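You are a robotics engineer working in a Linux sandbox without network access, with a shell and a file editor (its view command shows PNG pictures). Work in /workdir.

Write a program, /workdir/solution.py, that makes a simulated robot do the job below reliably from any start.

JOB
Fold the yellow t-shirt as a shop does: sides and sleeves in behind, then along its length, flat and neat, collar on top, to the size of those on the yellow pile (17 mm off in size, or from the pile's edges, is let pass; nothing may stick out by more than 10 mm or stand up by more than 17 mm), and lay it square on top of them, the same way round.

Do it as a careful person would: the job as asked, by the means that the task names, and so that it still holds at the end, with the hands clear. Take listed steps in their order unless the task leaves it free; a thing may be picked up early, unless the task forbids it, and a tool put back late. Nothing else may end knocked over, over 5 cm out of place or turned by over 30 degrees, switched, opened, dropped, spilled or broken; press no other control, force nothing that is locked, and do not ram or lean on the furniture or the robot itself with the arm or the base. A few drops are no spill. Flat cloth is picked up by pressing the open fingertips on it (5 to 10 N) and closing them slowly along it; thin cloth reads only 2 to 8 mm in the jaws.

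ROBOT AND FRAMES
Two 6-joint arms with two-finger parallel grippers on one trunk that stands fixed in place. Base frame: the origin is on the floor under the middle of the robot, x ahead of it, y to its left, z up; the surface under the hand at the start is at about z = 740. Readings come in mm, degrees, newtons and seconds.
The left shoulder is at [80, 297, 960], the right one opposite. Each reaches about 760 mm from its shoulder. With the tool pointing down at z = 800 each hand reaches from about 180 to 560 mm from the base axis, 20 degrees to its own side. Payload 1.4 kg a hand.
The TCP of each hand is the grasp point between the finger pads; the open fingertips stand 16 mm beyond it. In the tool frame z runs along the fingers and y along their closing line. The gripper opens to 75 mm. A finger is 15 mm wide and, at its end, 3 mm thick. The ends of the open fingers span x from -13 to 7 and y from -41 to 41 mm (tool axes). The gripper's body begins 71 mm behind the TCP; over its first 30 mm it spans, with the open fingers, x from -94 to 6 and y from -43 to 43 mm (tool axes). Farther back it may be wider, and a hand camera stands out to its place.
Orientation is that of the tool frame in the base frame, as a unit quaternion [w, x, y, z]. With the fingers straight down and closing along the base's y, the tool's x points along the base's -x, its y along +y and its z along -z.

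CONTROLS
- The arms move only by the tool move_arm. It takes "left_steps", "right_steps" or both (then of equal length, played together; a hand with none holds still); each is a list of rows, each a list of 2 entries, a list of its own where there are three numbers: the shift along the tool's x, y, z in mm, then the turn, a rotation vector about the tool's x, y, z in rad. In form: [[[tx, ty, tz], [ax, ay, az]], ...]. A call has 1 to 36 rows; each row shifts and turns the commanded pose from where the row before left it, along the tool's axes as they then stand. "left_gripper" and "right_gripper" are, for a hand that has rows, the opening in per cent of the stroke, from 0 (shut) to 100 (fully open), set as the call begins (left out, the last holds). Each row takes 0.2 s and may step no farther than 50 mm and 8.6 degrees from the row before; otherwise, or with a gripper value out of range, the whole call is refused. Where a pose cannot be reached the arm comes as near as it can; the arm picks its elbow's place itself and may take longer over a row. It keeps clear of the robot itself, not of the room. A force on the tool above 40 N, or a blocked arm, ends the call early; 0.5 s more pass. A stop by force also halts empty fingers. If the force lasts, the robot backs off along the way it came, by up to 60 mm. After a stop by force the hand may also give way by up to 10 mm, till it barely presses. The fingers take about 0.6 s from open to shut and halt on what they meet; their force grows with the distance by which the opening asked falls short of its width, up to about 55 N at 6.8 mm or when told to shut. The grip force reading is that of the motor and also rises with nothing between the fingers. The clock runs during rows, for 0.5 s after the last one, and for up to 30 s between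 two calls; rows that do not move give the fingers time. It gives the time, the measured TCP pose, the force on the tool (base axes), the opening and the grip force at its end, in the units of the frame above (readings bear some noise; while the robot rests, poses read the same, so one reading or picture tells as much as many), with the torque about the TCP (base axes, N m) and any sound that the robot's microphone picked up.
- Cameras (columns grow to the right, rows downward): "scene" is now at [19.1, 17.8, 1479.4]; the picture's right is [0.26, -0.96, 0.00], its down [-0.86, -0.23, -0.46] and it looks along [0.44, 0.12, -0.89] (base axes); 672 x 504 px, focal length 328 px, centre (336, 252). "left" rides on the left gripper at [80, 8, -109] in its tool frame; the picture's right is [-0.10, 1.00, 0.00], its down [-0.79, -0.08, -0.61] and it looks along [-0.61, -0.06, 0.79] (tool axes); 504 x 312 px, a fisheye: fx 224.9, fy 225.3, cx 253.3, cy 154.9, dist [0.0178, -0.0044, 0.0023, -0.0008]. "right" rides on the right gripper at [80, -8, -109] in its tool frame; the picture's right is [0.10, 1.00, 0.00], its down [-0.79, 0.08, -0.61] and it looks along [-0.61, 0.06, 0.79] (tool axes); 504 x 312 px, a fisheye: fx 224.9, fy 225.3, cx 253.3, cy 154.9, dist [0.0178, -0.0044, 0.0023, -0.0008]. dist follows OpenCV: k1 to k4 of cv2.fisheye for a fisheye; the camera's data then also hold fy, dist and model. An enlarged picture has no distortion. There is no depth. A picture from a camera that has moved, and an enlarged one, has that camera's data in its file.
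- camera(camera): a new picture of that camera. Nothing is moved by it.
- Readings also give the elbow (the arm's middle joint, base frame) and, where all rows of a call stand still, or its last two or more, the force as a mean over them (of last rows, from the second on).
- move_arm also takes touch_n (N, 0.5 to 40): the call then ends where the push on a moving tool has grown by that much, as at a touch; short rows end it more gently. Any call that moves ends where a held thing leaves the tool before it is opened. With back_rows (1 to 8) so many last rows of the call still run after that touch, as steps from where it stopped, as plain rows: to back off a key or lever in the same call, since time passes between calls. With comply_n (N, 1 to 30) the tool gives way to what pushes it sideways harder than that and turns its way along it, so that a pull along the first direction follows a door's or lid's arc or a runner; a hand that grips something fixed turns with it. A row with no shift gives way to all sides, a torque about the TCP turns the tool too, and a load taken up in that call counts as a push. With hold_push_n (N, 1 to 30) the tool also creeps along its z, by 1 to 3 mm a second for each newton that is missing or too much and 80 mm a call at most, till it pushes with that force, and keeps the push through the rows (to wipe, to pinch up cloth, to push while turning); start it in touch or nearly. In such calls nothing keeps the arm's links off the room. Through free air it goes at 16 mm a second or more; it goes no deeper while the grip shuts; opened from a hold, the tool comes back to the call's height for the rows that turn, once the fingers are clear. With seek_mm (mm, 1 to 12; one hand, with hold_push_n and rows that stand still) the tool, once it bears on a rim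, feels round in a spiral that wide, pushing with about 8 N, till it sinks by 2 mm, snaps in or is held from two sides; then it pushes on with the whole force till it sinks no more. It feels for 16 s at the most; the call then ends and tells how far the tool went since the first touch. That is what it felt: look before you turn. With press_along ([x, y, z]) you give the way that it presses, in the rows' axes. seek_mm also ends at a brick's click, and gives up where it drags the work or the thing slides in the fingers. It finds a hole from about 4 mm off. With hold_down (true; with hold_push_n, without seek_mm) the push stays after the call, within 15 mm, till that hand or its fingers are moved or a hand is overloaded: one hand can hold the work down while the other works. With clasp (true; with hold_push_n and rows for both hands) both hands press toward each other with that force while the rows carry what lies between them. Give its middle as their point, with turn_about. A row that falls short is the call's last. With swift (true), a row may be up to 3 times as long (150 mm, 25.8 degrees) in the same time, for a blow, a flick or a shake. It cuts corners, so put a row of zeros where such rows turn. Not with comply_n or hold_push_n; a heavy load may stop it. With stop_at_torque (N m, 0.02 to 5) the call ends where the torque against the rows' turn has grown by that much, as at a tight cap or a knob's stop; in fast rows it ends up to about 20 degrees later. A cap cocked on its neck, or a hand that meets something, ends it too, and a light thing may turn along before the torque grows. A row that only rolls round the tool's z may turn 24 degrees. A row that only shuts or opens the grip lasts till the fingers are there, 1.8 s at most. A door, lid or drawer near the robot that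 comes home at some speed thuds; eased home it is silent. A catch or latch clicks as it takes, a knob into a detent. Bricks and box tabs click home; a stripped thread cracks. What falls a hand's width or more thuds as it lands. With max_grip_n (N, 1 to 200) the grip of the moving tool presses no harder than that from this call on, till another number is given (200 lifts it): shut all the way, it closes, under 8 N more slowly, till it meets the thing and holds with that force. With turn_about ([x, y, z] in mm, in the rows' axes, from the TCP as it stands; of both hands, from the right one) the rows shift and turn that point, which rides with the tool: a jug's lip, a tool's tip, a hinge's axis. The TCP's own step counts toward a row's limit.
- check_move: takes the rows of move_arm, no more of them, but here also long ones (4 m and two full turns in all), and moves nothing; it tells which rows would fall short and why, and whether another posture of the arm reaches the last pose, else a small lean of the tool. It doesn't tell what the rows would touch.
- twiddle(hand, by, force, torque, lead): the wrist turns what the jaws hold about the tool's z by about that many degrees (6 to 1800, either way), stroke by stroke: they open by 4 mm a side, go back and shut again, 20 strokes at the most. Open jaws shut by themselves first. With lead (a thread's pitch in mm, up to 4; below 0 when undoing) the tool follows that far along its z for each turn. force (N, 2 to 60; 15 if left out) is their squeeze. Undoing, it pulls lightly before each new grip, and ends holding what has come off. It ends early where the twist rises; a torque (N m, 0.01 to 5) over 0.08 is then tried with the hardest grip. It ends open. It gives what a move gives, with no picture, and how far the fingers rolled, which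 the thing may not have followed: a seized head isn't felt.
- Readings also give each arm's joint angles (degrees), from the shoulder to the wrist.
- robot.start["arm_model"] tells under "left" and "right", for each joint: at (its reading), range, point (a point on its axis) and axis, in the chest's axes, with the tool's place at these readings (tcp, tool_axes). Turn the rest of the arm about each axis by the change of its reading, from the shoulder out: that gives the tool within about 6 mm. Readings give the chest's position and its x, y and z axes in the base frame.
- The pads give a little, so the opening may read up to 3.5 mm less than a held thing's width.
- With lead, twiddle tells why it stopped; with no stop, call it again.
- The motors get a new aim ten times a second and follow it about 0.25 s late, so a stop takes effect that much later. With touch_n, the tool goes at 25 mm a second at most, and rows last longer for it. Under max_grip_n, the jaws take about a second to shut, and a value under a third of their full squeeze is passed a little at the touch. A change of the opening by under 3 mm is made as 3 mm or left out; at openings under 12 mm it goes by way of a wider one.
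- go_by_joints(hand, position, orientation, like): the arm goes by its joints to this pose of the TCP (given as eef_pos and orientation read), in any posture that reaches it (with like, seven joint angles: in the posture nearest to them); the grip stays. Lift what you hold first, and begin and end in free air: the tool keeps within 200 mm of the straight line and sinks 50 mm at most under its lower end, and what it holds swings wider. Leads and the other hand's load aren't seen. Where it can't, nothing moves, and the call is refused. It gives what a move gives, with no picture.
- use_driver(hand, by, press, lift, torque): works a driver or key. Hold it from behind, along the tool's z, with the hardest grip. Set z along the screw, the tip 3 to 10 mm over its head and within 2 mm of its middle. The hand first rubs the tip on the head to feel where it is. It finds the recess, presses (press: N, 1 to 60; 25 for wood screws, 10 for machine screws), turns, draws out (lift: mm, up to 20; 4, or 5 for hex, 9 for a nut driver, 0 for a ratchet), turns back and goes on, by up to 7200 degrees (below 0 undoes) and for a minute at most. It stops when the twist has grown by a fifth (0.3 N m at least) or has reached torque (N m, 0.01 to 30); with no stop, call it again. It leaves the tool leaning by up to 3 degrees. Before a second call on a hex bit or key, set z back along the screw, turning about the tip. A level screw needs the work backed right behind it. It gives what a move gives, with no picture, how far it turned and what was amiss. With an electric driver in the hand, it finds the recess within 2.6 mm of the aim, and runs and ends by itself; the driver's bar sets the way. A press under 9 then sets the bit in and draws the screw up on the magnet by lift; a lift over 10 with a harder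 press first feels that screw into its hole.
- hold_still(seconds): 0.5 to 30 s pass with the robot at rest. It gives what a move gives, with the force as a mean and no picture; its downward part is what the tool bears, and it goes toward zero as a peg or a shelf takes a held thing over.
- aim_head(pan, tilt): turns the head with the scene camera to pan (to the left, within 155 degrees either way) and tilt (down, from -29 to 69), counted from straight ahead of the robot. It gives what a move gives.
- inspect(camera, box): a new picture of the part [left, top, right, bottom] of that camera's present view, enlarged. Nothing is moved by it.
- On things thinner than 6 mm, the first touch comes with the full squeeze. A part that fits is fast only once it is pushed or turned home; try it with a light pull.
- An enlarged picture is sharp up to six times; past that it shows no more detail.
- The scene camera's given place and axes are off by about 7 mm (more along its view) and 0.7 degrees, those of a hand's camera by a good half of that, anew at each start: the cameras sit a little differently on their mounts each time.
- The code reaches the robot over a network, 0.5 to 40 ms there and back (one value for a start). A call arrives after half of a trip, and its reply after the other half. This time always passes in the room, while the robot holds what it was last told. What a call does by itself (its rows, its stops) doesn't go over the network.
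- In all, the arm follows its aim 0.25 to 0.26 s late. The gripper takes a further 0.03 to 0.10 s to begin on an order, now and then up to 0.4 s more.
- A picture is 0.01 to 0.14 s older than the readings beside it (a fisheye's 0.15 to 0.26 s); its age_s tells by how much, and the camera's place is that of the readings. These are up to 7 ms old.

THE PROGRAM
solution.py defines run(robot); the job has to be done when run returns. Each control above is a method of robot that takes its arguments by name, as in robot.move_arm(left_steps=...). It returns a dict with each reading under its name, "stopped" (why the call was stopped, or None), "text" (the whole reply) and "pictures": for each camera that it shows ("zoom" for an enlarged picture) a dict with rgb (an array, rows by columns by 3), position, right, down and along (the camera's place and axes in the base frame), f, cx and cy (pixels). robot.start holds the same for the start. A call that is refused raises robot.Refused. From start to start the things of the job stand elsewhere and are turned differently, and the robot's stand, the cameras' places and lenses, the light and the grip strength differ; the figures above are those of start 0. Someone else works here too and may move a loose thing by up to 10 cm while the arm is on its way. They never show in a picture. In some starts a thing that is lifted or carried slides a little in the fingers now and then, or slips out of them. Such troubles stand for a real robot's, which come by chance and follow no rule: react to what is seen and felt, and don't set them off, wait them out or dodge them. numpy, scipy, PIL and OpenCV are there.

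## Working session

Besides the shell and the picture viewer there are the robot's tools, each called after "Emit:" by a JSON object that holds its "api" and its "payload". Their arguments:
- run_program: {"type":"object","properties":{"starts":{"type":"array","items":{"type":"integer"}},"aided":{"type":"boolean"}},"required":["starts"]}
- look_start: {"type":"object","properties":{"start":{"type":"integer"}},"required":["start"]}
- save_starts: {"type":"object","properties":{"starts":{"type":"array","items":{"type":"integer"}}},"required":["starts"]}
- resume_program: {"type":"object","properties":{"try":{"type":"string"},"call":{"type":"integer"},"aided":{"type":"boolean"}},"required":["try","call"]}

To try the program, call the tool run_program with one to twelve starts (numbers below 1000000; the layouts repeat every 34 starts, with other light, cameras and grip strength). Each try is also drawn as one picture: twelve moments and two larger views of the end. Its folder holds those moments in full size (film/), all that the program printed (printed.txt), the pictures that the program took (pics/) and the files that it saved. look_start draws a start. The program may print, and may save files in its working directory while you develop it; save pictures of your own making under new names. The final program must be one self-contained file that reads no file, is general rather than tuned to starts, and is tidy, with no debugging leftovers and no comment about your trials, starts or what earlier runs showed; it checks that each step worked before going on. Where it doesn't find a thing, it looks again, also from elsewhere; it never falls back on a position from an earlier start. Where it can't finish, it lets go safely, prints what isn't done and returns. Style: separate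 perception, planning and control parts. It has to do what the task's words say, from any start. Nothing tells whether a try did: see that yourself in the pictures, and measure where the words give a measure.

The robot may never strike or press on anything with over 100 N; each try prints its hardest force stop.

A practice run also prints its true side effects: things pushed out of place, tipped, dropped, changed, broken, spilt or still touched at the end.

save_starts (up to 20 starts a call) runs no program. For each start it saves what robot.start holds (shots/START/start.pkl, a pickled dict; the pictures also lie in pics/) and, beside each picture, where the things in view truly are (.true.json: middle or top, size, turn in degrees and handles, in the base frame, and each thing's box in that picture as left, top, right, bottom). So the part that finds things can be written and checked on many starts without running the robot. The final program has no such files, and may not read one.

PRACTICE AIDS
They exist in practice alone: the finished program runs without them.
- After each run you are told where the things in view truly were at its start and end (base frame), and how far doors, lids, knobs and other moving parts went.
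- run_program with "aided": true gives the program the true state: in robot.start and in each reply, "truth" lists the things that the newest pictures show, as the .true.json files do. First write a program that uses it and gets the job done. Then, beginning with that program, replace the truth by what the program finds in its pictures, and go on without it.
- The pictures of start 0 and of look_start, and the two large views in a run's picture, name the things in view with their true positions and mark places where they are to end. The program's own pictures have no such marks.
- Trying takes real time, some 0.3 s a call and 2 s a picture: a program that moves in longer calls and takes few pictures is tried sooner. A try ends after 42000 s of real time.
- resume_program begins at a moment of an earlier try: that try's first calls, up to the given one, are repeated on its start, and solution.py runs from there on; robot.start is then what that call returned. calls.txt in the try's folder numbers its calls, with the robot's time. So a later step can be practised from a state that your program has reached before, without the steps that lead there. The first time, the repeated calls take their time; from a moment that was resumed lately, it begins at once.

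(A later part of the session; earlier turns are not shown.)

```bash
cd /workdir/dev; ls -la; cat mk.sh; wc -l head.py per.py per2.py per3.py kin.py ctl.py dbg.py job11.py p19.py f3.py fake.py
```

```text
total 1628
drwxr-xr-x 2 agent agent   4096 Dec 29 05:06 .
drwxr-xr-x 8 agent agent   4096 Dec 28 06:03 ..
-rw-r--r-- 1 agent agent   2309 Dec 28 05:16 base.py
-rw-r--r-- 1 agent agent 957351 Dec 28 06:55 coll.pkl
-rw-r--r-- 1 agent agent  15602 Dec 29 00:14 ctl.py
-rw-r--r-- 1 agent agent   3960 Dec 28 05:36 ctl0.py
-rw-r--r-- 1 agent agent  14362 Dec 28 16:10 ctl1.py
-rw-r--r-- 1 agent agent   1497 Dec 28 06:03 dbg.py
-rw-r--r-- 1 agent agent   9186 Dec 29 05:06 f3.py
-rw-r--r-- 1 agent agent   3083 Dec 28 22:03 fake.py
-rw-r--r-- 1 agent agent   1528 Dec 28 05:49 fit1.py
-rw-r--r-- 1 agent agent   1279 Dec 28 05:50 fit2.py
-rw-r--r-- 1 agent agent   1256 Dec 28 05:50 fit3.py
-rw-r--r-- 1 agent agent    572 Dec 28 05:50 fit4.py
-rw-r--r-- 1 agent agent   1381 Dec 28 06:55 fit5.py
-rw-r--r-- 1 agent agent   1825 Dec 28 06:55 fit6.py
-rw-r--r-- 1 agent agent   1464 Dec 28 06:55 fit7.py
-rw-r--r-- 1 agent agent   1123 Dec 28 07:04 fit8.py
-rw-r--r-- 1 agent agent   1276 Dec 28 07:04 fit9.py
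-rw-r--r-- 1 agent agent    248 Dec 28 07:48 head.py
-rw-r--r-- 1 agent agent   7731 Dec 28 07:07 job0.py
-rw-r--r-- 1 agent agent  11730 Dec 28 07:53 job1.py
-rw-r--r-- 1 agent agent  23505 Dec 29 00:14 job10.py
-rw-r--r-- 1 agent agent  25923 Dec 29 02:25 job11.py
-rw-r--r-- 1 agent agent  16595 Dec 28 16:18 job2.py
-rw-r--r-- 1 agent agent   6353 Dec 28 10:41 job3.py
-rw-r--r-- 1 agent agent   6700 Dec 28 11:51 job4.py
-rw-r--r-- 1 agent agent   6316 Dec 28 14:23 job5.py
-rw-r--r-- 1 agent agent  10037 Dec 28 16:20 job6.py
-rw-r--r-- 1 agent agent  10812 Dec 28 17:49 job7.py
-rw-r--r-- 1 agent agent  15190 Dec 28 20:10 job8.py
-rw-r--r-- 1 agent agent  18548 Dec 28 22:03 job9.py
-rw-r--r-- 1 agent agent  10284 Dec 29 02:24 kin.py
-rw-r--r-- 1 agent agent   6844 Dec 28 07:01 kin0.py
-rw-r--r-- 1 agent agent   9518 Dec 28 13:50 kin1.py
-rw-r--r-- 1 agent agent   9851 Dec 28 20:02 kin2.py
-rw-r--r-- 1 agent agent   9979 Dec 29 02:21 kin3.py
-rwxr-xr-x 1 agent agent    127 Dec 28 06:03 mk.sh
-rw-r--r-- 1 agent agent    961 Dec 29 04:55 off.py
-rw-r--r-- 1 agent agent   3599 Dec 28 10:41 p10.py
-rw-r--r-- 1 agent agent   4530 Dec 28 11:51 p11.py
-rw-r--r-- 1 agent agent   3844 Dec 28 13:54 p12.py
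-rw-r--r-- 1 agent agent   1195 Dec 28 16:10 p13.py
-rw-r--r-- 1 agent agent   4568 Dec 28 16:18 p14.py
-rw-r--r-- 1 agent agent   4410 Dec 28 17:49 p15.py
-rw-r--r-- 1 agent agent   3235 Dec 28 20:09 p16.py
-rw-r--r-- 1 agent agent   3249 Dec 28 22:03 p17.py
-rw-r--r-- 1 agent agent   3446 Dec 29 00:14 p18.py
-rw-r--r-- 1 agent agent   3480 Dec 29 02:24 p19.py
-rw-r--r-- 1 agent agent    900 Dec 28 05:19 p2.py
-rw-r--r-- 1 agent agent   1137 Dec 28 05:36 p3.py
-rw-r--r-- 1 agent agent   1365 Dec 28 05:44 p4.py
-rw-r--r-- 1 agent agent   9198 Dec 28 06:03 p5.py
-rw-r--r-- 1 agent agent   2858 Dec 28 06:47 p6.py
-rw-r--r-- 1 agent agent   1963 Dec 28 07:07 p7.py
-rw-r--r-- 1 agent agent   2473 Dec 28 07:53 p8.py
-rw-r--r-- 1 agent agent   2985 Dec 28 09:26 p9.py
-rw-r--r-- 1 agent agent   1028 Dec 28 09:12 p9a.py
-rw-r--r-- 1 agent agent  16890 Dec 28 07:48 per.py
-rw-r--r-- 1 agent agent   3066 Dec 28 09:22 per2.py
-rw-r--r-- 1 agent agent   3819 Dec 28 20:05 per3.py
-rw-r--r-- 1 agent agent    765 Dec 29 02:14 pk.py
-rw-r--r-- 1 agent agent   1302 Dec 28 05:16 probe1.py
-rw-r--r-- 1 agent agent    653 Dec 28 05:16 reach.py
-rw-r--r-- 1 agent agent   4060 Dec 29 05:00 sheet.py
-rw-r--r-- 1 agent agent   4364 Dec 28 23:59 stereo.py
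-rw-r--r-- 1 agent agent   1320 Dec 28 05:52 t1.py
-rw-r--r-- 1 agent agent    819 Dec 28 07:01 t10.py
-rw-r--r-- 1 agent agent   1028 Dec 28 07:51 t11.py
-rw-r--r-- 1 agent agent   1329 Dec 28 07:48 t12.py
-rw-r--r-- 1 agent agent    948 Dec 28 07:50 t13.py
-rw-r--r-- 1 agent agent   1304 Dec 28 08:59 t14.py
-rw-r--r-- 1 agent agent    785 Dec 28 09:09 t15.py
-rw-r--r-- 1 agent agent   1328 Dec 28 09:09 t16.py
-rw-r--r-- 1 agent agent   1111 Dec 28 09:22 t17.py
-rw-r--r-- 1 agent agent   1053 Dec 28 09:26 t18.py
-rw-r--r-- 1 agent agent    895 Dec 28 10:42 t19.py
-rw-r--r-- 1 agent agent   1264 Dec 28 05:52 t2.py
-rw-r--r-- 1 agent agent   1529 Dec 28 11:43 t20.py
-rw-r--r-- 1 agent agent   1345 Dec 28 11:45 t21.py
-rw-r--r-- 1 agent agent   1336 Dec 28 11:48 t22.py
-rw-r--r-- 1 agent agent   1403 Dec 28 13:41 t23.py
-rw-r--r-- 1 agent agent    771 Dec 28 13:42 t24.py
-rw-r--r-- 1 agent agent    853 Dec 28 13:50 t25.py
-rw-r--r-- 1 agent agent    673 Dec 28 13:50 t26.py
-rw-r--r-- 1 agent agent    590 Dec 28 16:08 t27.py
-rw-r--r-- 1 agent agent   1655 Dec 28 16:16 t28.py
-rw-r--r-- 1 agent agent   1019 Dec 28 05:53 t3.py
-rw-r--r-- 1 agent agent   1217 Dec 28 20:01 t30.py
-rw-r--r-- 1 agent agent   1228 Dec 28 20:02 t31.py
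-rw-r--r-- 1 agent agent    983 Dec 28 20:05 t32.py
-rw-r--r-- 1 agent agent    514 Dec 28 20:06 t33.py
-rw-r--r-- 1 agent agent   1169 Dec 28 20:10 t34.py
-rw-r--r-- 1 agent agent   1085 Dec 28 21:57 t35.py
-rw-r--r-- 1 agent agent    756 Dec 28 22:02 t36.py
-rw-r--r-- 1 agent agent   1460 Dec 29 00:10 t37.py
-rw-r--r-- 1 agent agent    640 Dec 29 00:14 t38.py
-rw-r--r-- 1 agent agent   1876 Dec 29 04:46 t39.py
-rw-r--r-- 1 agent agent   1389 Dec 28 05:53 t4.py
-rw-r--r-- 1 agent agent    939 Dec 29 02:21 t40.py
-rw-r--r-- 1 agent agent    369 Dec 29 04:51 t41.py
-rw-r--r-- 1 agent agent    577 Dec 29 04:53 t42.py
-rw-r--r-- 1 agent agent   2177 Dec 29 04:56 t43.py
-rw-r--r-- 1 agent agent   2181 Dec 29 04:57 t44.py
-rw-r--r-- 1 agent agent   1224 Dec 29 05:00 t45.py
-rw-r--r-- 1 agent agent    525 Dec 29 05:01 t46.py
-rw-r--r-- 1 agent agent   1124 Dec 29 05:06 t47.py
-rw-r--r-- 1 agent agent    679 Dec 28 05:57 t5.py
-rw-r--r-- 1 agent agent    622 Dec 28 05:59 t6.py
-rw-r--r-- 1 agent agent   1168 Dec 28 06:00 t7.py
-rw-r--r-- 1 agent agent    361 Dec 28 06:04 t8.py
-rw-r--r-- 1 agent agent    883 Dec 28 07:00 t9.py
-rw-r--r-- 1 agent agent    946 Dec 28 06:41 tops.py
-rw-r--r-- 1 agent agent   3129 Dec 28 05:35 viz.py
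-rw-r--r-- 1 agent agent    650 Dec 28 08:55 zs.py
#!/bin/sh
cd /workdir/dev; cat head.py per.py kin.py ctl.py dbg.py "$@" > ../solution.py; python3 -m py_compile ../solution.py
    9 head.py
  358 per.py
   57 per2.py
   71 per3.py
  199 kin.py
  300 ctl.py
   24 dbg.py
  353 job11.py
   53 p19.py
  160 f3.py
   54 fake.py
 1638 total
```

```bash
cd /workdir/dev; cat head.py per.py
```

```text
import copy
from dataclasses import astuple, dataclass, replace

import cv2
import numpy as np
from scipy import ndimage
from scipy.optimize import least_squares
from scipy.spatial import cKDTree
from scipy.spatial.transform import Rotation as Rot

# ---------------------------------------------------------------- perception

TABLE_Z = 740.0
CLOTH_Z = 742.0


class Camera:
    """A picture with its lens and its pose in the base frame."""

    def __init__(self, picture):
        self.rgb = picture["rgb"]
        self.position = np.array(picture["position"], float)
        axes = np.array([picture["right"], picture["down"], picture["along"]], float).T
        self.axes = Rot.from_matrix(axes).as_matrix()
        self.focal = np.array([picture["f"], picture.get("fy", picture["f"])], float)
        self.centre = np.array([picture["cx"], picture["cy"]], float) - 0.5
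        self.dist = np.array(picture["dist"]) if picture.get("model") == "fisheye" else None

    def moved(self, change, pivot=None):
        """The camera shifted by change[:3] (mm) and turned by change[3:] (rad) about the pivot."""
        other = copy.copy(self)
        turn = Rot.from_rotvec(change[3:]).as_matrix()
        pivot = self.position if pivot is None else pivot
        other.position = pivot + turn @ (self.position - pivot) + change[:3]
        other.axes = turn @ self.axes
        return other

    def _bend(self, angle):
        return 1 + sum(k * angle ** (2 * i + 2) for i, k in enumerate(self.dist))

    def project(self, points):
        local = (np.asarray(points, float) - self.position) @ self.axes
        if self.dist is None:
            return self.centre + self.focal * local[..., :2] / local[..., 2:]
        radius = np.linalg.norm(local[..., :2], axis=-1, keepdims=True) + 1e-9
        angle = np.arctan2(radius, local[..., 2:])
        return self.centre + self.focal * local[..., :2] / radius * angle * self._bend(angle)

    def local_rays(self, pixels):
        flat = (np.asarray(pixels, float) - self.centre) / self.focal
        if self.dist is None:
            rays = np.concatenate([flat, np.ones_like(flat[..., :1])], -1)
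            return rays / np.linalg.norm(rays, axis=-1, keepdims=True)
        radius = np.linalg.norm(flat, axis=-1, keepdims=True) + 1e-9
        angle = radius
        for _ in range(5):
            angle = radius / self._bend(angle)
        return np.concatenate([flat / radius * np.sin(angle), np.cos(angle)], -1)

    def hit(self, local_rays, z):
        """Where rays meet the level plane at height z."""
        rays = local_rays @ self.axes.T
        return self.position[:2] + rays[..., :2] * (z - self.position[2]) / np.minimum(rays[..., 2:], -0.02)


def yellowness(rgb):
    """Green against blue with the tone curve undone, so that sun and shade read alike."""
    level = cv2.GaussianBlur(rgb.astype(np.float32), (0, 0), 0.8)
    light = np.log((level + 6) / (268 - level))
    return light[..., 1] - light[..., 2]


class Grid:
    """A view from above: rows run against x, columns against y."""

    def __init__(self, x_range=(60, 960), y_range=(-760, 700), cell=1.5):
        self.x1, self.y1, self.cell = x_range[1], y_range[1], cell
        self.xy = np.stack(np.meshgrid(np.arange(x_range[1], x_range[0], -cell),
                                       np.arange(y_range[1], y_range[0], -cell), indexing="ij"), -1)

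    def index(self, xy):
        """(column, row) of base-frame points."""
        xy = np.asarray(xy, float)
        return np.stack([self.y1 - xy[..., 1], self.x1 - xy[..., 0]], -1) / self.cell

    def point(self, index):
        index = np.asarray(index, float) * self.cell
        return np.stack([self.x1 - index[..., 1], self.y1 - index[..., 0]], -1)

    def render(self, camera, image, z):
        pixels = camera.project(np.dstack([self.xy, np.full(self.xy.shape[:2], z)])).astype(np.float32)
        return cv2.remap(image, pixels[..., 0], pixels[..., 1], cv2.INTER_LINEAR)

    def fill(self, polygon):
        mask = np.zeros(self.xy.shape[:2], np.uint8)
        cv2.fillPoly(mask, [np.round(self.index(polygon) * 16).astype(np.int32)], 1, shift=4)
        return mask

    def sample(self, image, xy):
        at = self.index(xy)
        return ndimage.map_coordinates(image, [at[..., 1], at[..., 0]], order=1, mode="nearest")

    def distance(self, mask):
        """Signed distance (mm) to the edge of the mask, below zero inside."""
        mask = mask.astype(np.uint8)
        outside = cv2.distanceTransform(1 - mask, cv2.DIST_L2, cv2.DIST_MASK_PRECISE)
        inside = cv2.distanceTransform(mask, cv2.DIST_L2, cv2.DIST_MASK_PRECISE)
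        return cv2.GaussianBlur((outside - inside + mask - 0.5) * self.cell, (0, 0), 1.0)


def direction(degrees):
    return np.array([np.cos(np.radians(degrees)), np.sin(np.radians(degrees))])


def bearing(way):
    return float(np.degrees(np.arctan2(way[1], way[0])))


class Frame:
    """A place on the table: u runs from hem to collar, v to the left of that."""

    def __init__(self, origin, angle):
        self.origin, self.angle = np.array(origin, float), float(angle)
        self.u, self.v = direction(angle), direction(angle + 90)

    def at(self, u, v):
        return self.origin + np.multiply.outer(u, self.u) + np.multiply.outer(v, self.v)

    def local(self, xy):
        return (np.asarray(xy) - self.origin) @ np.array([self.u, self.v]).T


# Half the outline of the flat shirt, (u, v) in mm from the middle of the hem.
HALF_OUTLINE = np.array([(0, 164.5), (259, 165), (261, 169), (251, 195), (252, 204), (330, 256), (339, 255),
                         (363, 216), (388, 170), (406, 127), (430, 65), (442, 53), (433, 42), (428, 22), (427, 0)])
OUTLINE = np.vstack([HALF_OUTLINE, HALF_OUTLINE[-2::-1] * (1, -1)])


def cloth_level(yellow, where):
    """The yellowness half way between the table's and the cloth's."""
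    values = yellow[where]
    level = 0.8
    for _ in range(3):
        if (values > level).sum() < 50 or (values < level).sum() < 50:
            break
        level = (np.median(values[values > level]) + np.median(values[values < level])) / 2
    return float(np.clip(level, 0.55, 1.15))


def edge_rays(camera):
    """Rays (camera axes) to the places where cloth meets table, leaving out the dark robot."""
    yellow = yellowness(camera.rgb)
    bright = cv2.GaussianBlur(camera.rgb.max(2).astype(np.float32), (0, 0), 0.8)
    level = cloth_level(yellow, bright > 70)
    cloth = yellow > level
    if not (cloth & (bright > 70)).any():
        return np.zeros((0, 3))
    dark = bright < 0.5 * np.percentile(bright[cloth & (bright > 70)], 25)
    usable = ~ndimage.binary_dilation(dark, iterations=4)
    pixels = []
    for axis, (a, b) in enumerate(((np.s_[:, :-1], np.s_[:, 1:]), (np.s_[:-1], np.s_[1:]))):
        rows, columns = np.nonzero((cloth[a] != cloth[b]) & usable[a])
        found = np.c_[columns, rows].astype(float)
        first, second = yellow[a][rows, columns], yellow[b][rows, columns]
        found[:, axis] += (level - first) / (second - first)
        pixels.append(found)
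    return camera.local_rays(np.vstack(pixels))


def register(camera, grid, field, prior, pivot=None, z=CLOTH_Z):
    """Move the camera till the cloth edges that it sees lie on those of the distance field.

    Returns the move, its covariance, and the share and number of edge points that then agree.
    """
    rays = edge_rays(camera)
    rays = rays[(rays @ camera.axes.T)[:, 2] < -0.15]
    rays = rays[np.abs(grid.sample(field, camera.hit(rays, z))) < 80]
    rays = rays[::max(1, len(rays) // 500)]
    change = np.zeros(6)
    if len(rays) < 30:
        return change, prior, 0.0, 0
    steps = np.diag([0.3] * 3 + [0.001] * 3)
    belief = np.linalg.inv(prior)
    for width in (40, 30, 20, 14, 10, 7, 5, 4, 3, 2.5, 2, 2, 2):
        gap = grid.sample(field, camera.moved(change, pivot).hit(rays, z))
        slope = np.array([(grid.sample(field, camera.moved(change + s, pivot).hit(rays, z)) - gap) / s.sum()
                          for s in steps]).T
        noise = np.maximum(np.linalg.norm(slope[:, 3:], axis=1) / camera.focal[0], 1.0)
        weight = 1 / (1 + (gap / noise / width) ** 2) ** 2 / noise ** 2 / (4 * width ** 2)
        normal = slope.T @ (weight[:, None] * slope) + belief
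        change -= np.linalg.solve(normal, slope.T @ (weight * gap) + belief @ change)
    agree = np.abs(gap) < 2.5 * noise
    return change, np.linalg.inv(normal), float(agree.mean()), int(agree.sum())


def fingertip_pixel(camera, expected):
    """The point of the dark finger near the expected pixel, or None where it doesn't stand out."""
    column, row = np.round(expected).astype(int)
    left, top = column - 24, row - 24
    window = cv2.GaussianBlur(camera.rgb.max(2).astype(np.float32), (0, 0), 0.7)[top:top + 60, left:left + 49]
    finger, ground = np.percentile(window[-15:], 10), np.percentile(window[:8], 10)
    if ground < 1.7 * finger + 10:
        return None
    labels, count = ndimage.label(window < (finger + ground) / 2)
    if not labels[-1].any():
        return None
    rows, columns = np.nonzero(labels == np.bincount(labels[-1])[1:].argmax() + 1)
    point = rows <= rows.min() + 2
    if rows.min() < 3 or point.sum() > 24:
        return None
    return np.array([columns[point].mean() + left, rows.min() + top])


class View:
    """What the scene camera shows of the table, seen from above."""

    def __init__(self, cameras, z=CLOTH_Z):
        self.grid, self.cameras = Grid(), cameras
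        self.cloth = self.mask(z)

    def image(self, make, z):
        """One top view from all pictures; later, closer ones lie over earlier ones."""
        merged = None
        for camera in self.cameras:
            layer = self.grid.render(camera, make(camera.rgb), z)
            seen = self.grid.render(camera, np.ones(camera.rgb.shape[:2], np.float32), z) > 0.999
            if merged is None:
                merged = layer
            merged[seen] = layer[seen]
        return merged

    def mask(self, z):
        """Yellow cloth, as if all of it lay at height z."""
        yellow = self.image(yellowness, z)
        colour = cv2.GaussianBlur(self.image(lambda rgb: rgb.astype(np.float32), z), (0, 0), 2)
        lit = colour.max(2) > 45
        mask = (yellow > cloth_level(yellow, lit)) & lit & (colour[..., 1] > 0.56 * colour[..., 0])
        return ndimage.binary_fill_holes(ndimage.binary_opening(mask, iterations=2))

    def blob(self, near, z=None):
        """The patch of cloth that covers most of the given polygon, or None."""
        labels, _ = ndimage.label(self.cloth if z is None else self.mask(z))
        counts = np.bincount(labels[self.grid.fill(near) > 0], minlength=2)[1:]
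        return labels == counts.argmax() + 1 if counts.max() > 500 else None

    def contour(self, mask):
        contours, _ = cv2.findContours(mask.astype(np.uint8), cv2.RETR_EXTERNAL, cv2.CHAIN_APPROX_NONE)
        return self.grid.point(max(contours, key=len)[:, 0])


def find_flat_shirt(view):
    """The frame of the spread-out shirt and the share of its outline that is seen, by template search."""
    grid, step = view.grid, 4
    coarse = cv2.resize(view.cloth.astype(np.float32), None, fx=1 / step, fy=1 / step, interpolation=cv2.INTER_AREA)
    size = 60
    coarse = cv2.copyMakeBorder(coarse, size, size, size, size, cv2.BORDER_CONSTANT) - 0.5
    best = (-np.inf,)
    for angle in range(-180, 180, 4):
        shape = Frame((0, 0), angle).at(OUTLINE[:, 0] - 220, OUTLINE[:, 1])
        body = np.zeros((2 * size + 1, 2 * size + 1), np.uint8)
        cv2.fillPoly(body, [np.round(size - shape[:, ::-1] / (grid.cell * step)).astype(np.int32)], 1)
        rim = cv2.dilate(body, np.ones((7, 7), np.uint8)) - body
        _, score, _, place = cv2.minMaxLoc(cv2.matchTemplate(coarse, body - rim.astype(np.float32), cv2.TM_CCORR))
        best = max(best, (score, angle, place))
    _, angle, place = best
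    middle = grid.point((np.array(place) + 0.5) * step)
    return fit_outline(view, Frame(middle - 220 * direction(angle), angle), OUTLINE)


def fit_outline(view, frame, outline, mask=None):
    """Shift and turn the frame till the outline lies on the cloth's edge; also gives the share that does."""
    field = view.grid.distance(view.cloth if mask is None else mask)
    points = along_outline(outline, 5)

    def gaps(x):
        return view.grid.sample(field, Frame(x[:2], x[2]).at(*points.T))

    x = np.r_[frame.origin, frame.angle]
    for width in (12, 4):
        x = least_squares(gaps, x, loss="cauchy", f_scale=width, x_scale=[1, 1, 0.2], diff_step=None).x
    return Frame(x[:2], x[2]), float((np.abs(gaps(x)) < 8).mean())


def patch(view, mask, frame, u_range=(-60, 520), v_range=(-300, 300)):
    """The mask resampled in the frame's own axes, a millimetre a cell, with the u and v of its rows and columns."""
    u, v = np.arange(*u_range, dtype=float), np.arange(*v_range, dtype=float)
    return view.grid.sample(mask.astype(np.float32), frame.at(*np.meshgrid(u, v, indexing="ij"))) > 0.5, u, v


def side_edge(view, mask, frame, side, u_range):
    """u and v along the cloth's left (side 1) or right (side -1) edge."""
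    cells, u, v = patch(view, mask, frame, u_range)
    rows = cells.any(1)
    return u[rows], side * np.where(cells[rows], side * v, -np.inf).max(1)


def end_edge(view, mask, frame, end, v_range):
    """v and u along the cloth's collar-side (end 1) or hem-side (end -1) edge."""
    cells, u, v = patch(view, mask, frame, v_range=v_range)
    columns = cells.any(0)
    return v[columns], end * np.where(cells[:, columns].T, end * u, -np.inf).max(1)


def line_fit(x, y):
    """Slope and offset of a line through the points, little swayed by bumps."""
    fit = np.polyfit(x, y, 1)
    for _ in range(5):
        fit = np.polyfit(x, y, 1, w=1 / np.hypot(1, (y - np.polyval(fit, x)) / 3))
    return fit


def square_up(view, mask, frame, length):
    """The frame moved onto a folded piece: u along its side edges, the origin in the middle of its near end."""
    for _ in range(2):
        left, right = (line_fit(*side_edge(view, mask, frame, side, (20, length - 45))) for side in (1, -1))
        slope, offset = (left + right) / 2
        frame = Frame(frame.at(0, offset), frame.angle + np.degrees(np.arctan(slope)))
        frame = Frame(frame.at(np.median(end_edge(view, mask, frame, -1, (-70, 70))[1]), 0), frame.angle)
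    return frame


def along_outline(outline, spacing):
    return np.vstack([np.linspace(a, b, max(1, int(np.linalg.norm(b - a) / spacing)), endpoint=False)
                      for a, b in zip(outline, np.roll(outline, -1, 0))])


def outward_normals(ring, reach):
    tangent = np.roll(ring, -reach, 0) - np.roll(ring, reach, 0)
    area = (ring[:, 0] * np.roll(ring[:, 1], -1) - ring[:, 1] * np.roll(ring[:, 0], -1)).sum()
    return np.sign(area) * tangent[:, ::-1] * (1, -1) / (np.linalg.norm(tangent, axis=1, keepdims=True) + 1e-9)


class Shape:
    """An outline bent smoothly onto the cloth's edge: tells where each point of the pattern has got to."""

    KNOTS = np.array([(u, v) for u in (0, 110, 220, 330, 440) for v in (-260, -130, 0, 130, 260)], float)
    FREEDOM = np.r_[40, 25, 25, [9] * len(KNOTS)]

    def __init__(self, edge, frame, outline):
        self.start, self.weights = frame, np.zeros((len(self.FREEDOM), 2))
        points, edge = along_outline(outline, 5), frame.local(edge)
        edge_normals, basis = outward_normals(edge, 4)[::3], self._basis(points)
        edge = edge[::3]
        for width in (30, 30, 20, 20, 14, 10, 10, 7, 7, 5, 5, 4, 4):
            bent = points + basis @ self.weights
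            normals = outward_normals(bent, 1)
            ours, theirs = np.c_[bent, width * normals], np.c_[edge, width * edge_normals]
            i = np.r_[np.arange(len(bent)), cKDTree(ours).query(theirs)[1]]
            j = np.r_[cKDTree(theirs).query(ours)[1], np.arange(len(edge))]
            gaps = np.linalg.norm(edge[j] - bent[i], axis=1)
            trust = 1 / (1 + (gaps / width) ** 2) / width
            ways = np.vstack([normals[i], 0.15 * normals[i, ::-1] * (1, -1)]) * np.tile(trust, 2)[:, None]
            rows = (np.tile(basis[i], (2, 1))[:, :, None] * ways[:, None]).reshape(len(ways), -1)
            wanted = (np.tile(edge[j] - points[i], (2, 1)) * ways).sum(1)
            self.weights = np.linalg.solve(rows.T @ rows + 4 * np.eye(rows.shape[1]), rows.T @ wanted).reshape(-1, 2)
        self.share = float((gaps < 8).mean())
        self.strain = float(np.abs(self.weights[1:]).max())
        middle = self.at(np.array([0.0, 430.0]), np.zeros(2))
        self.frame = Frame(middle[0], frame.angle + bearing(np.diff(frame.local(middle), axis=0)[0]))

    def _basis(self, points):
        bumps = np.exp(-((points[..., None, :] - self.KNOTS) ** 2).sum(-1) / (2 * 110 ** 2))
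        return np.concatenate([np.ones_like(points[..., :1]), (points - (220, 0)) / 200, bumps], -1) * self.FREEDOM

    def at(self, u, v):
        points = np.stack([u, v], -1).astype(float)
        return self.start.at(*(points + self._basis(points) @ self.weights).T)
```

```bash
cd /workdir/dev; cat per2.py per3.py
```

```text
PILE_LENGTH, PILE_WIDTH, PILE_Z = 229.0, 189.0, 773.0
# Half the outline of a folded shirt, (u, v) in mm from the middle of its fold.
HALF_FOLDED = np.array([(0, 0), (1, 50), (9, 85), (25, 91), (200, 91), (204, 88), (213, 62), (221, 50), (214, 38), (210, 0)])
FOLDED = np.vstack([HALF_FOLDED, HALF_FOLDED[-2:0:-1] * (1, -1)])


def centred(middle, angle, length):
    return Frame(np.asarray(middle, float) - length / 2 * direction(angle), angle)


def match_outline(grid, evidence, outline, angles):
    """The frame in which the outline holds most of the evidence and has least of it around."""
    step, size, middle = 4, 60, outline[:, 0].max() / 2
    coarse = cv2.resize(evidence.astype(np.float32), None, fx=1 / step, fy=1 / step, interpolation=cv2.INTER_AREA)
    coarse = cv2.copyMakeBorder(coarse, size, size, size, size, cv2.BORDER_CONSTANT, value=-0.5)
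    best = (-np.inf,)
    for angle in angles:
        shape = Frame((0, 0), angle).at(outline[:, 0] - middle, outline[:, 1])
        body = np.zeros((2 * size + 1, 2 * size + 1), np.uint8)
        cv2.fillPoly(body, [np.round(size - shape[:, ::-1] / (grid.cell * step)).astype(np.int32)], 1)
        rim = cv2.dilate(body, np.ones((7, 7), np.uint8)) - body
        _, score, _, place = cv2.minMaxLoc(cv2.matchTemplate(coarse, body - rim.astype(np.float32), cv2.TM_CCORR))
        best = max(best, (score, angle, place))
    _, angle, place = best
    return centred(grid.point((np.array(place) + 0.5) * step), angle, 2 * middle)


def seen_at(camera, xy, z, plane):
    """Where points at height z appear in a top view that is drawn for the height of the plane."""
    foot, height = camera.position[:2], camera.position[2]
    return foot + (xy - foot) * (height - plane) / (height - z)


def find_pile(view, shirt):
    """The frame of the pile's top shirt and the share of its outline that is seen; the shirt's polygon is left out."""
    grid, camera, top = view.grid, view.cameras[-1], PILE_Z - 5
    mask = view.mask(top)
    unknown = cv2.dilate(grid.fill(seen_at(camera, shirt, CLOTH_Z, top)), np.ones((9, 9), np.uint8)) > 0
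    unknown |= grid.fill(seen_at(camera, PLATE_TOP, PLATE[1, 2], top)) > 0
    frame = match_outline(grid, np.where(unknown, -0.1, mask - 0.5), FOLDED, range(-90, 90, 4))
    field, points = grid.distance(mask & ~unknown), along_outline(FOLDED, 4)
    facing = ((camera.position[:2] - frame.at(*points.T)) * (outward_normals(points, 3) @ [frame.u, frame.v])).sum(1) > 0
    clear = grid.sample(grid.distance(unknown), frame.at(*points.T)) > 20

    def gaps(x):
        edge = Frame(x[:2], x[2]).at(*points.T)
        edge[facing] = seen_at(camera, edge[facing], TABLE_Z + 4, top)
        return (grid.sample(field, edge) * np.where(facing, 0.3, 1.0))[clear]

    x = np.r_[frame.origin, frame.angle]
    for width in (12, 3):
        x = least_squares(gaps, x, loss="cauchy", f_scale=width, x_scale=[1, 1, 0.4]).x
    return Frame(x[:2], x[2]), float((np.abs(gaps(x)) < 6).mean())


PLATE_TOP = np.array([(-120, -415), (163, -415), (163, 415), (-120, 415)], float)


def sample_picture(camera, image, frame, u, v, z):
    """The image as seen from above on the level plane at z: rows along u, columns along v."""
    xy = frame.at(*np.meshgrid(u, v, indexing="ij"))
    pixels = camera.project(np.dstack([xy, np.broadcast_to(z, xy.shape[:2])])).astype(np.float32)
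    return cv2.remap(image, pixels[..., 0], pixels[..., 1], cv2.INTER_LINEAR)


def ink(rgb):
    """1 on the print, which is darker and less red than the cloth round it; 0 on cloth, table and robot."""
    level = cv2.GaussianBlur(rgb.astype(np.float32), (0, 0), 1.0)
    light = np.log((level + 6) / (268 - level))
    red, yellow = light[..., 0] - light[..., 1], light[..., 1] - light[..., 2]
    cloth = (yellow > 0.8) & (level[..., 0] > 60)
    if not cloth.any():
        return np.zeros_like(red)
    pale = np.clip((np.median(red[cloth]) - red - 0.15) / 0.3, 0, 1)
    coloured = np.clip((yellow - 0.2 * np.median(yellow[cloth])) / 0.1, 0, 1)
    return pale * coloured * (light[..., 1] < np.percentile(light[..., 1][cloth], 80))


class Print:
    """The print on the folded shirt, by which the shirt is followed where its edges don't stand out."""

    U, V, CELL = (6, 170), (-57, 58), 1.5

    def __init__(self, camera, frame, z):
        self.template = self._patch(camera, ink(camera.rgb), frame, z, 0)

    def _patch(self, camera, image, frame, z, margin):
        u, v = (np.arange(a - margin, b + margin, self.CELL) for a, b in (self.U, self.V))
        return cv2.GaussianBlur(sample_picture(camera, image, frame, u, v, z), (0, 0), 1.2)

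    def find(self, camera, guess, z, reach=45, turn=24):
        """The shirt's frame and how well the print matches there (1 at best)."""
        image, found = ink(camera.rgb), []
        for angle in guess.angle + np.arange(-turn, turn + 1, 1.5):
            frame = centred(guess.at(100, 0), angle, 200)
            scores = cv2.matchTemplate(self._patch(camera, image, frame, z, reach), self.template, cv2.TM_CCOEFF_NORMED)
            _, score, _, (column, row) = cv2.minMaxLoc(np.nan_to_num(scores))
            found.append((score, angle, *frame.at(100 + row * self.CELL - reach, column * self.CELL - reach)))
        found = np.array(found)
        _, angle, x, y = np.average(found, 0, np.exp((found[:, 0] - found[:, 0].max()) / 0.015))
        return centred((x, y), angle, 200), float(found[:, 0].max())


def follow_edges(view, mask, model, guess, reach=45, turn=21):
    """The frame in which most of the model's outline (u, v and outward normal) lies on edges between cloth and table."""
    grid = view.grid
    bright = cv2.GaussianBlur(view.image(lambda rgb: rgb.max(2).astype(np.float32), CLOTH_Z), (0, 0), 1.0)
    dark = ndimage.binary_dilation(bright < 0.5 * np.percentile(bright[mask], 25), iterations=3) & ~mask
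    field = grid.distance(mask)
    points, normals = model[:, :2], model[:, 2:]
    pivot = points.mean(0)

    def place(x):
        frame = Frame((0, 0), guess.angle + x[2])
        return Frame(guess.at(*(pivot + x[:2])) - frame.at(*pivot), frame.angle)

    def gaps(x):
        frame = place(x)
        hidden = grid.sample(dark.astype(np.float32), frame.at(*(points + 5 * normals).T)) > 0.5
        return np.where(hidden, 4.0, grid.sample(field, frame.at(*points.T)))

    starts = [(du, dv, da) for du in (-0.6 * reach, 0, 0.6 * reach) for dv in (-0.6 * reach, 0, 0.6 * reach)
              for da in (-0.5 * turn, 0.5 * turn)]
    fits = [least_squares(gaps, x, loss="cauchy", f_scale=6, x_scale=[1, 1, 0.6], max_nfev=15) for x in
            sorted(starts, key=lambda x: np.minimum(np.abs(gaps(np.array(x))), 25).sum())[:3]]
    x = least_squares(gaps, min(fits, key=lambda fit: fit.cost).x, loss="cauchy", f_scale=2.5, x_scale=[1, 1, 0.6], max_nfev=15).x
    return place(x), float((np.abs(gaps(x)) < 3.5).mean())
```

```bash
cd /workdir/dev; cat kin.py dbg.py
```

```text
# ---------------------------------------------------------------- kinematics

HANDS = ("left", "right")
OTHER = {"left": "right", "right": "left"}
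UP = np.array([0.0, 0.0, 1.0])
TIP = np.array([-2.0, 0.0, 16.0])          # middle of the fingers' ends, tool axes
TIP_HALF_WIDTH = 8.0
PLATE = np.array([[-120.0, -415.0, 820.0], [163.0, 415.0, 882.0]])      # the slab that carries the arms
JOINT_LIMITS = np.radians([[-130, 130], [-60, 105], [34, 152], [-81, 81], [12, 168], [-112, 112]])
# Balls (link, x, y, z, radius) that hold an arm: upper arm, forearm, wrist and hand, each in its own axes.
ARM_BALLS = np.array([[0, 0, 0, 0, 50], [0, 65, 0, 2, 44], [0, 132, 0, 0, 50], [0, 201, 0, 0, 48], [0, 280, 0, 2, 60],
                      [1, 61, 0, 26, 46], [1, 31, 0, 58, 85], [1, 115, 0, 10, 40], [1, 162, 0, 0, 30],
                      [1, 211, 0, 18, 42], [1, 250, 0, -22, 39], [2, 14, 0, -2, 49], [2, 96, 0, 24, 35],
                      [3, 85, 0, -118, 18], [3, 40, 0, -115, 10], [3, -85, 53, -64, 15], [3, -85, -53, -64, 15],
                      [3, -46, 0, -159, 32], [3, -44, 0, -100, 35], [3, -15, 45, -48, 15], [3, -15, -45, -48, 15],
                      [3, -3, 30, 0, 10], [3, -3, -30, 0, 10]])
ARM_GAP = 38.0
PLATE_GAP = 18.0
JOINT_STEP = 0.25
# Balls (x, y, z, radius; tool axes) round the camera, the gripper's body and the wrist.
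HAND_BALLS = np.array([[80, 0, -109, 27], [40, 0, -115, 12], [-88, 37, -80, 10], [-88, -37, -80, 10],
                       [0, 37, -80, 10], [0, -37, -80, 10], [-44, 0, -140, 45], [-44, 0, -205, 52]], float)


def turn_matrix(axis, angle):
    return cv2.Rodrigues(np.asarray(axis, float) * angle)[0]


def quaternion_matrix(q):
    return Rot.from_quat([q[1], q[2], q[3], q[0]]).as_matrix()


def cross(a, b):
    return a[..., [1, 2, 0]] * b[..., [2, 0, 1]] - a[..., [2, 0, 1]] * b[..., [1, 2, 0]]


def ball_gaps(a, b):
    return np.linalg.norm(a[:, None] - b[None], axis=2) - ARM_BALLS[:, 4, None] - ARM_BALLS[:, 4]


@dataclass
class Goal:
    """Where the fingertips are to be, and how the hand should stand (degrees).

    The jaws close across the heading. Lean points the fingers along the heading, tilt points them to its left.
    Slack 0 holds tilt and heading fast, slack 1 lets them yield to the reach; the lean always yields.
    A firm goal (1) keeps an edge that was pinched at this lean pointing along the heading, whatever else yields.
    """
    tip: np.ndarray
    heading: float
    lean: float = 0.0
    tilt: float = 0.0
    slack: float = 0.0
    floor: float = TABLE_Z
    firm: float = 0.0

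    def toward(self, other, share):
        return Goal(*(a + (b - a) * share for a, b in zip(astuple(self), astuple(other))))

    def but(self, shift=(0, 0, 0), **changes):
        return replace(self, tip=self.tip + np.asarray(shift, float), **changes)


class Chain:
    """One arm's joints and links."""

    JOINTS = [0, 1, 3, 4, 5, 6]

    def __init__(self, start, hand):
        model = start["arm_model"][hand]
        chest_axes, chest = np.array(start["chest axes"]), np.array(start["chest position"])
        self.zero = np.radians(np.array(model["at"])[self.JOINTS])
        self.points = np.array(model["point"])[self.JOINTS] @ chest_axes + chest
        axes = np.array(model["axis"])[self.JOINTS] @ chest_axes
        self.axes = axes / np.linalg.norm(axes, axis=1, keepdims=True)
        self.tcp = np.array(start[hand + "_eef_pos"], float)
        self.tool = quaternion_matrix(start[hand + "_orientation"])
        self.shift, self.offsets = np.zeros(3), np.zeros(6)
        self.side = 1 if hand == "left" else -1
        self.caution = 0            # raised to keep farther from the joints' ends and from the other arm

    def forward(self, q, shift=0.0):
        """TCP, tool axes, and a point on and the axis of each joint."""
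        turn, place, points, axes = np.eye(3), np.zeros(3) + shift, [], []
        for axis, point, angle in zip(self.axes, self.points, q - self.zero):
            points.append(turn @ point + place)
            axes.append(turn @ axis)
            turn = turn @ turn_matrix(axis, angle)
            place = points[-1] - turn @ point
        return turn @ self.tcp + place, turn @ self.tool, np.array(points), np.array(axes)

    def tip(self, q):
        tcp, tool, _, _ = self.forward(q, self.shift)
        return tcp + tool @ TIP - UP * TIP_HALF_WIDTH * abs(tool[2, 0])

    def goal(self, q, near_heading):
        """The goal that this posture fulfils."""
        tool = self.forward(q)[1]
        heading = np.degrees(np.arctan2(-tool[0, 1], tool[1, 1]))
        heading = near_heading + (heading - near_heading + 180) % 360 - 180
        return Goal(self.tip(q), heading, np.degrees(np.arctan2(-tool[2, 0], -tool[2, 2])),
                    np.degrees(np.arcsin(tool[2, 1])))

    def balls(self, q):
        """Centres of the ARM_BALLS, as the robot itself reckons them."""
        tcp, tool, points, axes = self.forward(q - self.offsets)
        along = np.diff(points[1:5], axis=0)
        along /= np.linalg.norm(along, axis=1, keepdims=True)
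        frames = np.r_[np.stack([along, np.tile(axes[1], (3, 1)), cross(along, axes[1])], -1), [tool]]
        link = ARM_BALLS[:, 0]
        return np.r_[points[1:4], [tcp]][link] + np.einsum("kij,kj->ki", frames[link], ARM_BALLS[:, 1:4])

    def _errors(self, q, goal, other, before):
        """Weighted misses of the goal, of the joint limits and of the clearances, and their slopes."""
        tcp, tool, points, axes = self.forward(q, self.shift)
        ahead, left = np.r_[direction(goal.heading), 0], np.r_[direction(goal.heading + 90), 0]
        end = tcp + tool @ TIP
        misses = [(end - UP * TIP_HALF_WIDTH * abs(tool[2, 0]) - goal.tip) / 0.3]
        slopes = [cross(axes, end - points).T / 0.3]
        tilt, lean = np.radians(goal.tilt), np.radians(goal.lean)
        upright = UP * np.cos(tilt) - left * np.sin(tilt)
        beside = ahead * np.cos(lean) + upright * np.sin(lean)
        squares = (tool[:, 1], upright, 0.7 + 14 * goal.slack), (tool[:, 1], ahead, 3 + 12 * goal.slack), (tool[:, 2], beside, 15)
        if goal.firm > 0.5:
            edge = tool[:, 2] * np.sin(lean) - tool[:, 0] * np.cos(lean)
            squares = (tool[:, 1], upright, 6), (edge, left, 1), (edge, UP, 5)
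        for axis, normal, give in squares:
            misses.append([axis @ normal / np.radians(give)])
            slopes.append([cross(axes, axis) @ normal / np.radians(give)])
        beyond = q - self.offsets - np.clip(q - self.offsets, *(JOINT_LIMITS + self.caution * np.radians([3, -3])).T)
        if before is not None:
            beyond += q - np.clip(q, before - JOINT_STEP, before + JOINT_STEP)
        misses.append(beyond / 0.005)
        slopes.append(np.diag(beyond != 0) / 0.005)
        centres = tcp + HAND_BALLS[:, :3] @ tool.T
        for centre, room in zip(centres, centres[:, 2] - goal.floor - HAND_BALLS[:, 3] - 10):
            if room < 0:
                misses.append([room])
                slopes.append([cross(axes, centre - points) @ UP])
        own = self.balls(q) if other is not None or end[0] < 360 else None
        if own is not None:
            off_plate = own - np.clip(own, *PLATE)
            off_plate[~off_plate.any(1)] = (1e-3, 0, 0)
            rooms = np.linalg.norm(off_plate, axis=1) - ARM_BALLS[:, 4] - PLATE_GAP - 8 * self.caution
            for i in np.nonzero((rooms < 0) & (ARM_BALLS[:, 0] == 3))[0]:
                misses.append([rooms[i]])
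                slopes.append([cross(axes, own[i] - points) @ off_plate[i] / np.linalg.norm(off_plate[i])])
        if other is not None:
            gaps = ball_gaps(own, other) - 12 * self.caution
            for i in np.nonzero(gaps.min(1) < ARM_GAP)[0]:
                way = own[i] - other[gaps[i].argmin()]
                moving = np.arange(6) < (2, 3, 4, 6)[ARM_BALLS[i, 0]]
                misses.append([(gaps[i].min() - ARM_GAP) / 2])
                slopes.append([cross(axes, own[i] - points) @ way / np.linalg.norm(way) * moving / 2])
        return np.concatenate(misses), np.vstack(slopes)

    def guess(self, goal):
        """A rough posture for the goal."""
        base = self.points[0]
        toward = bearing(goal.tip - base)
        roll = (goal.heading - toward + 180) % 360 - 180
        return np.radians([toward * np.sign(self.axes[0, 2]), 35, 95, 40, 90, np.clip(roll, -105, 105) * self.side])

    def solve(self, goal, q=None, other=None, before=None):
        """The posture that best meets the goal, and its miss (under 10 is good).

        It keeps clear of the other arm's balls, and within one row's step of the posture before.
        """
        q = self.guess(goal) if q is None else q
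        misses, slopes = self._errors(q, goal, other, before)
        damping = 2.0
        for _ in range(60):
            step = -np.linalg.solve(slopes.T @ slopes + damping * np.eye(6), slopes.T @ misses)
            step *= min(1.0, 0.15 / (np.abs(step).max() + 1e-12))
            q = q + step
            misses, slopes = self._errors(q, goal, other, before)
            if np.abs(step).max() < 3e-4:
                break
            damping *= 1.18
        return q, float(misses @ misses)


def solve_both(chains, goals, postures, steady=False):
    """Postures for the hands that have goals, clear of each other; the worst miss; and the gap between the arms."""
    before, postures, misses = postures if steady else {}, dict(postures), {}
    for hand, goal in goals.items():
        postures[hand], misses[hand] = chains[hand].solve(goal, postures.get(hand), None, before.get(hand))
    for _ in range(4):
        balls = {hand: chains[hand].balls(postures[hand]) for hand in HANDS}
        gap = ball_gaps(*balls.values()).min()
        if gap - 12 * chains["left"].caution > ARM_GAP - 4:
            break
        for hand, goal in goals.items():
            free = postures[hand]
            best, misses[hand] = chains[hand].solve(goal, free, balls[OTHER[hand]], before.get(hand))
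            postures[hand] = best if len(goals) == 1 or _ > 0 or hand != next(iter(goals)) else (best + free) / 2
            balls[hand] = chains[hand].balls(postures[hand])
    return postures, max(misses.values()), float(ball_gaps(*balls.values()).min())

import os, time, pickle, json
_T0 = time.time()
START = int(os.getcwd().split("start")[-1].split("_")[0]) if "start" in os.path.basename(os.getcwd()) else 0
VAR = START // 34
np.set_printoptions(precision=1, suppress=True, linewidth=170)
def note(text):
    with open("log.txt", "a") as f: f.write(text + "\n")
def state(m, tag, hands=("left", "right")):
    s = f"[{tag}] t={m.reply['t']:.1f} real={time.time()-_T0:.0f} gap={m.clearance({}):.0f}"
    for h in hands:
        a = m.arms[h]; g = a.chain.goal(a.q, a.goal.heading)
        s += f"\n    {h[0]} tip={a.tip.round(1)} e={(a.tip-a.goal.tip).round(1)} h/l/t={g.heading:.0f}/{g.lean:.0f}/{g.tilt:.0f} F={a.force} o={a.opening}"
    note(s)
def keep(name, view, frame, polys=(), z=745, u=(-60, 500), v=(-280, 280)):
    U, V = np.meshgrid(np.arange(u[1], u[0], -1.0), np.arange(v[1], v[0], -1.0), indexing="ij")
    px = view.cameras[-1].project(np.dstack([frame.at(U, V), np.full(U.shape, z)])).astype(np.float32)
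    im = cv2.remap(view.cameras[-1].rgb, px[..., 0], px[..., 1], cv2.INTER_LINEAR)
    for poly in polys:
        l = frame.local(poly)
        for a, b in zip(l, np.roll(l, -1, 0)):
            for p in np.linspace(a, b, max(2, int(np.linalg.norm(a - b) / 6))): cv2.circle(im, (int(round(v[1] - p[1])), int(round(u[1] - p[0]))), 1, (0, 0, 255), -1)
    cv2.imwrite(f"top_{name}.png", im[..., ::-1])
def rect(frame, u0, u1, half=94.5): return frame.at(np.array([u0, u0, u1, u1], float), np.array([half, -half, -half, half]))
```

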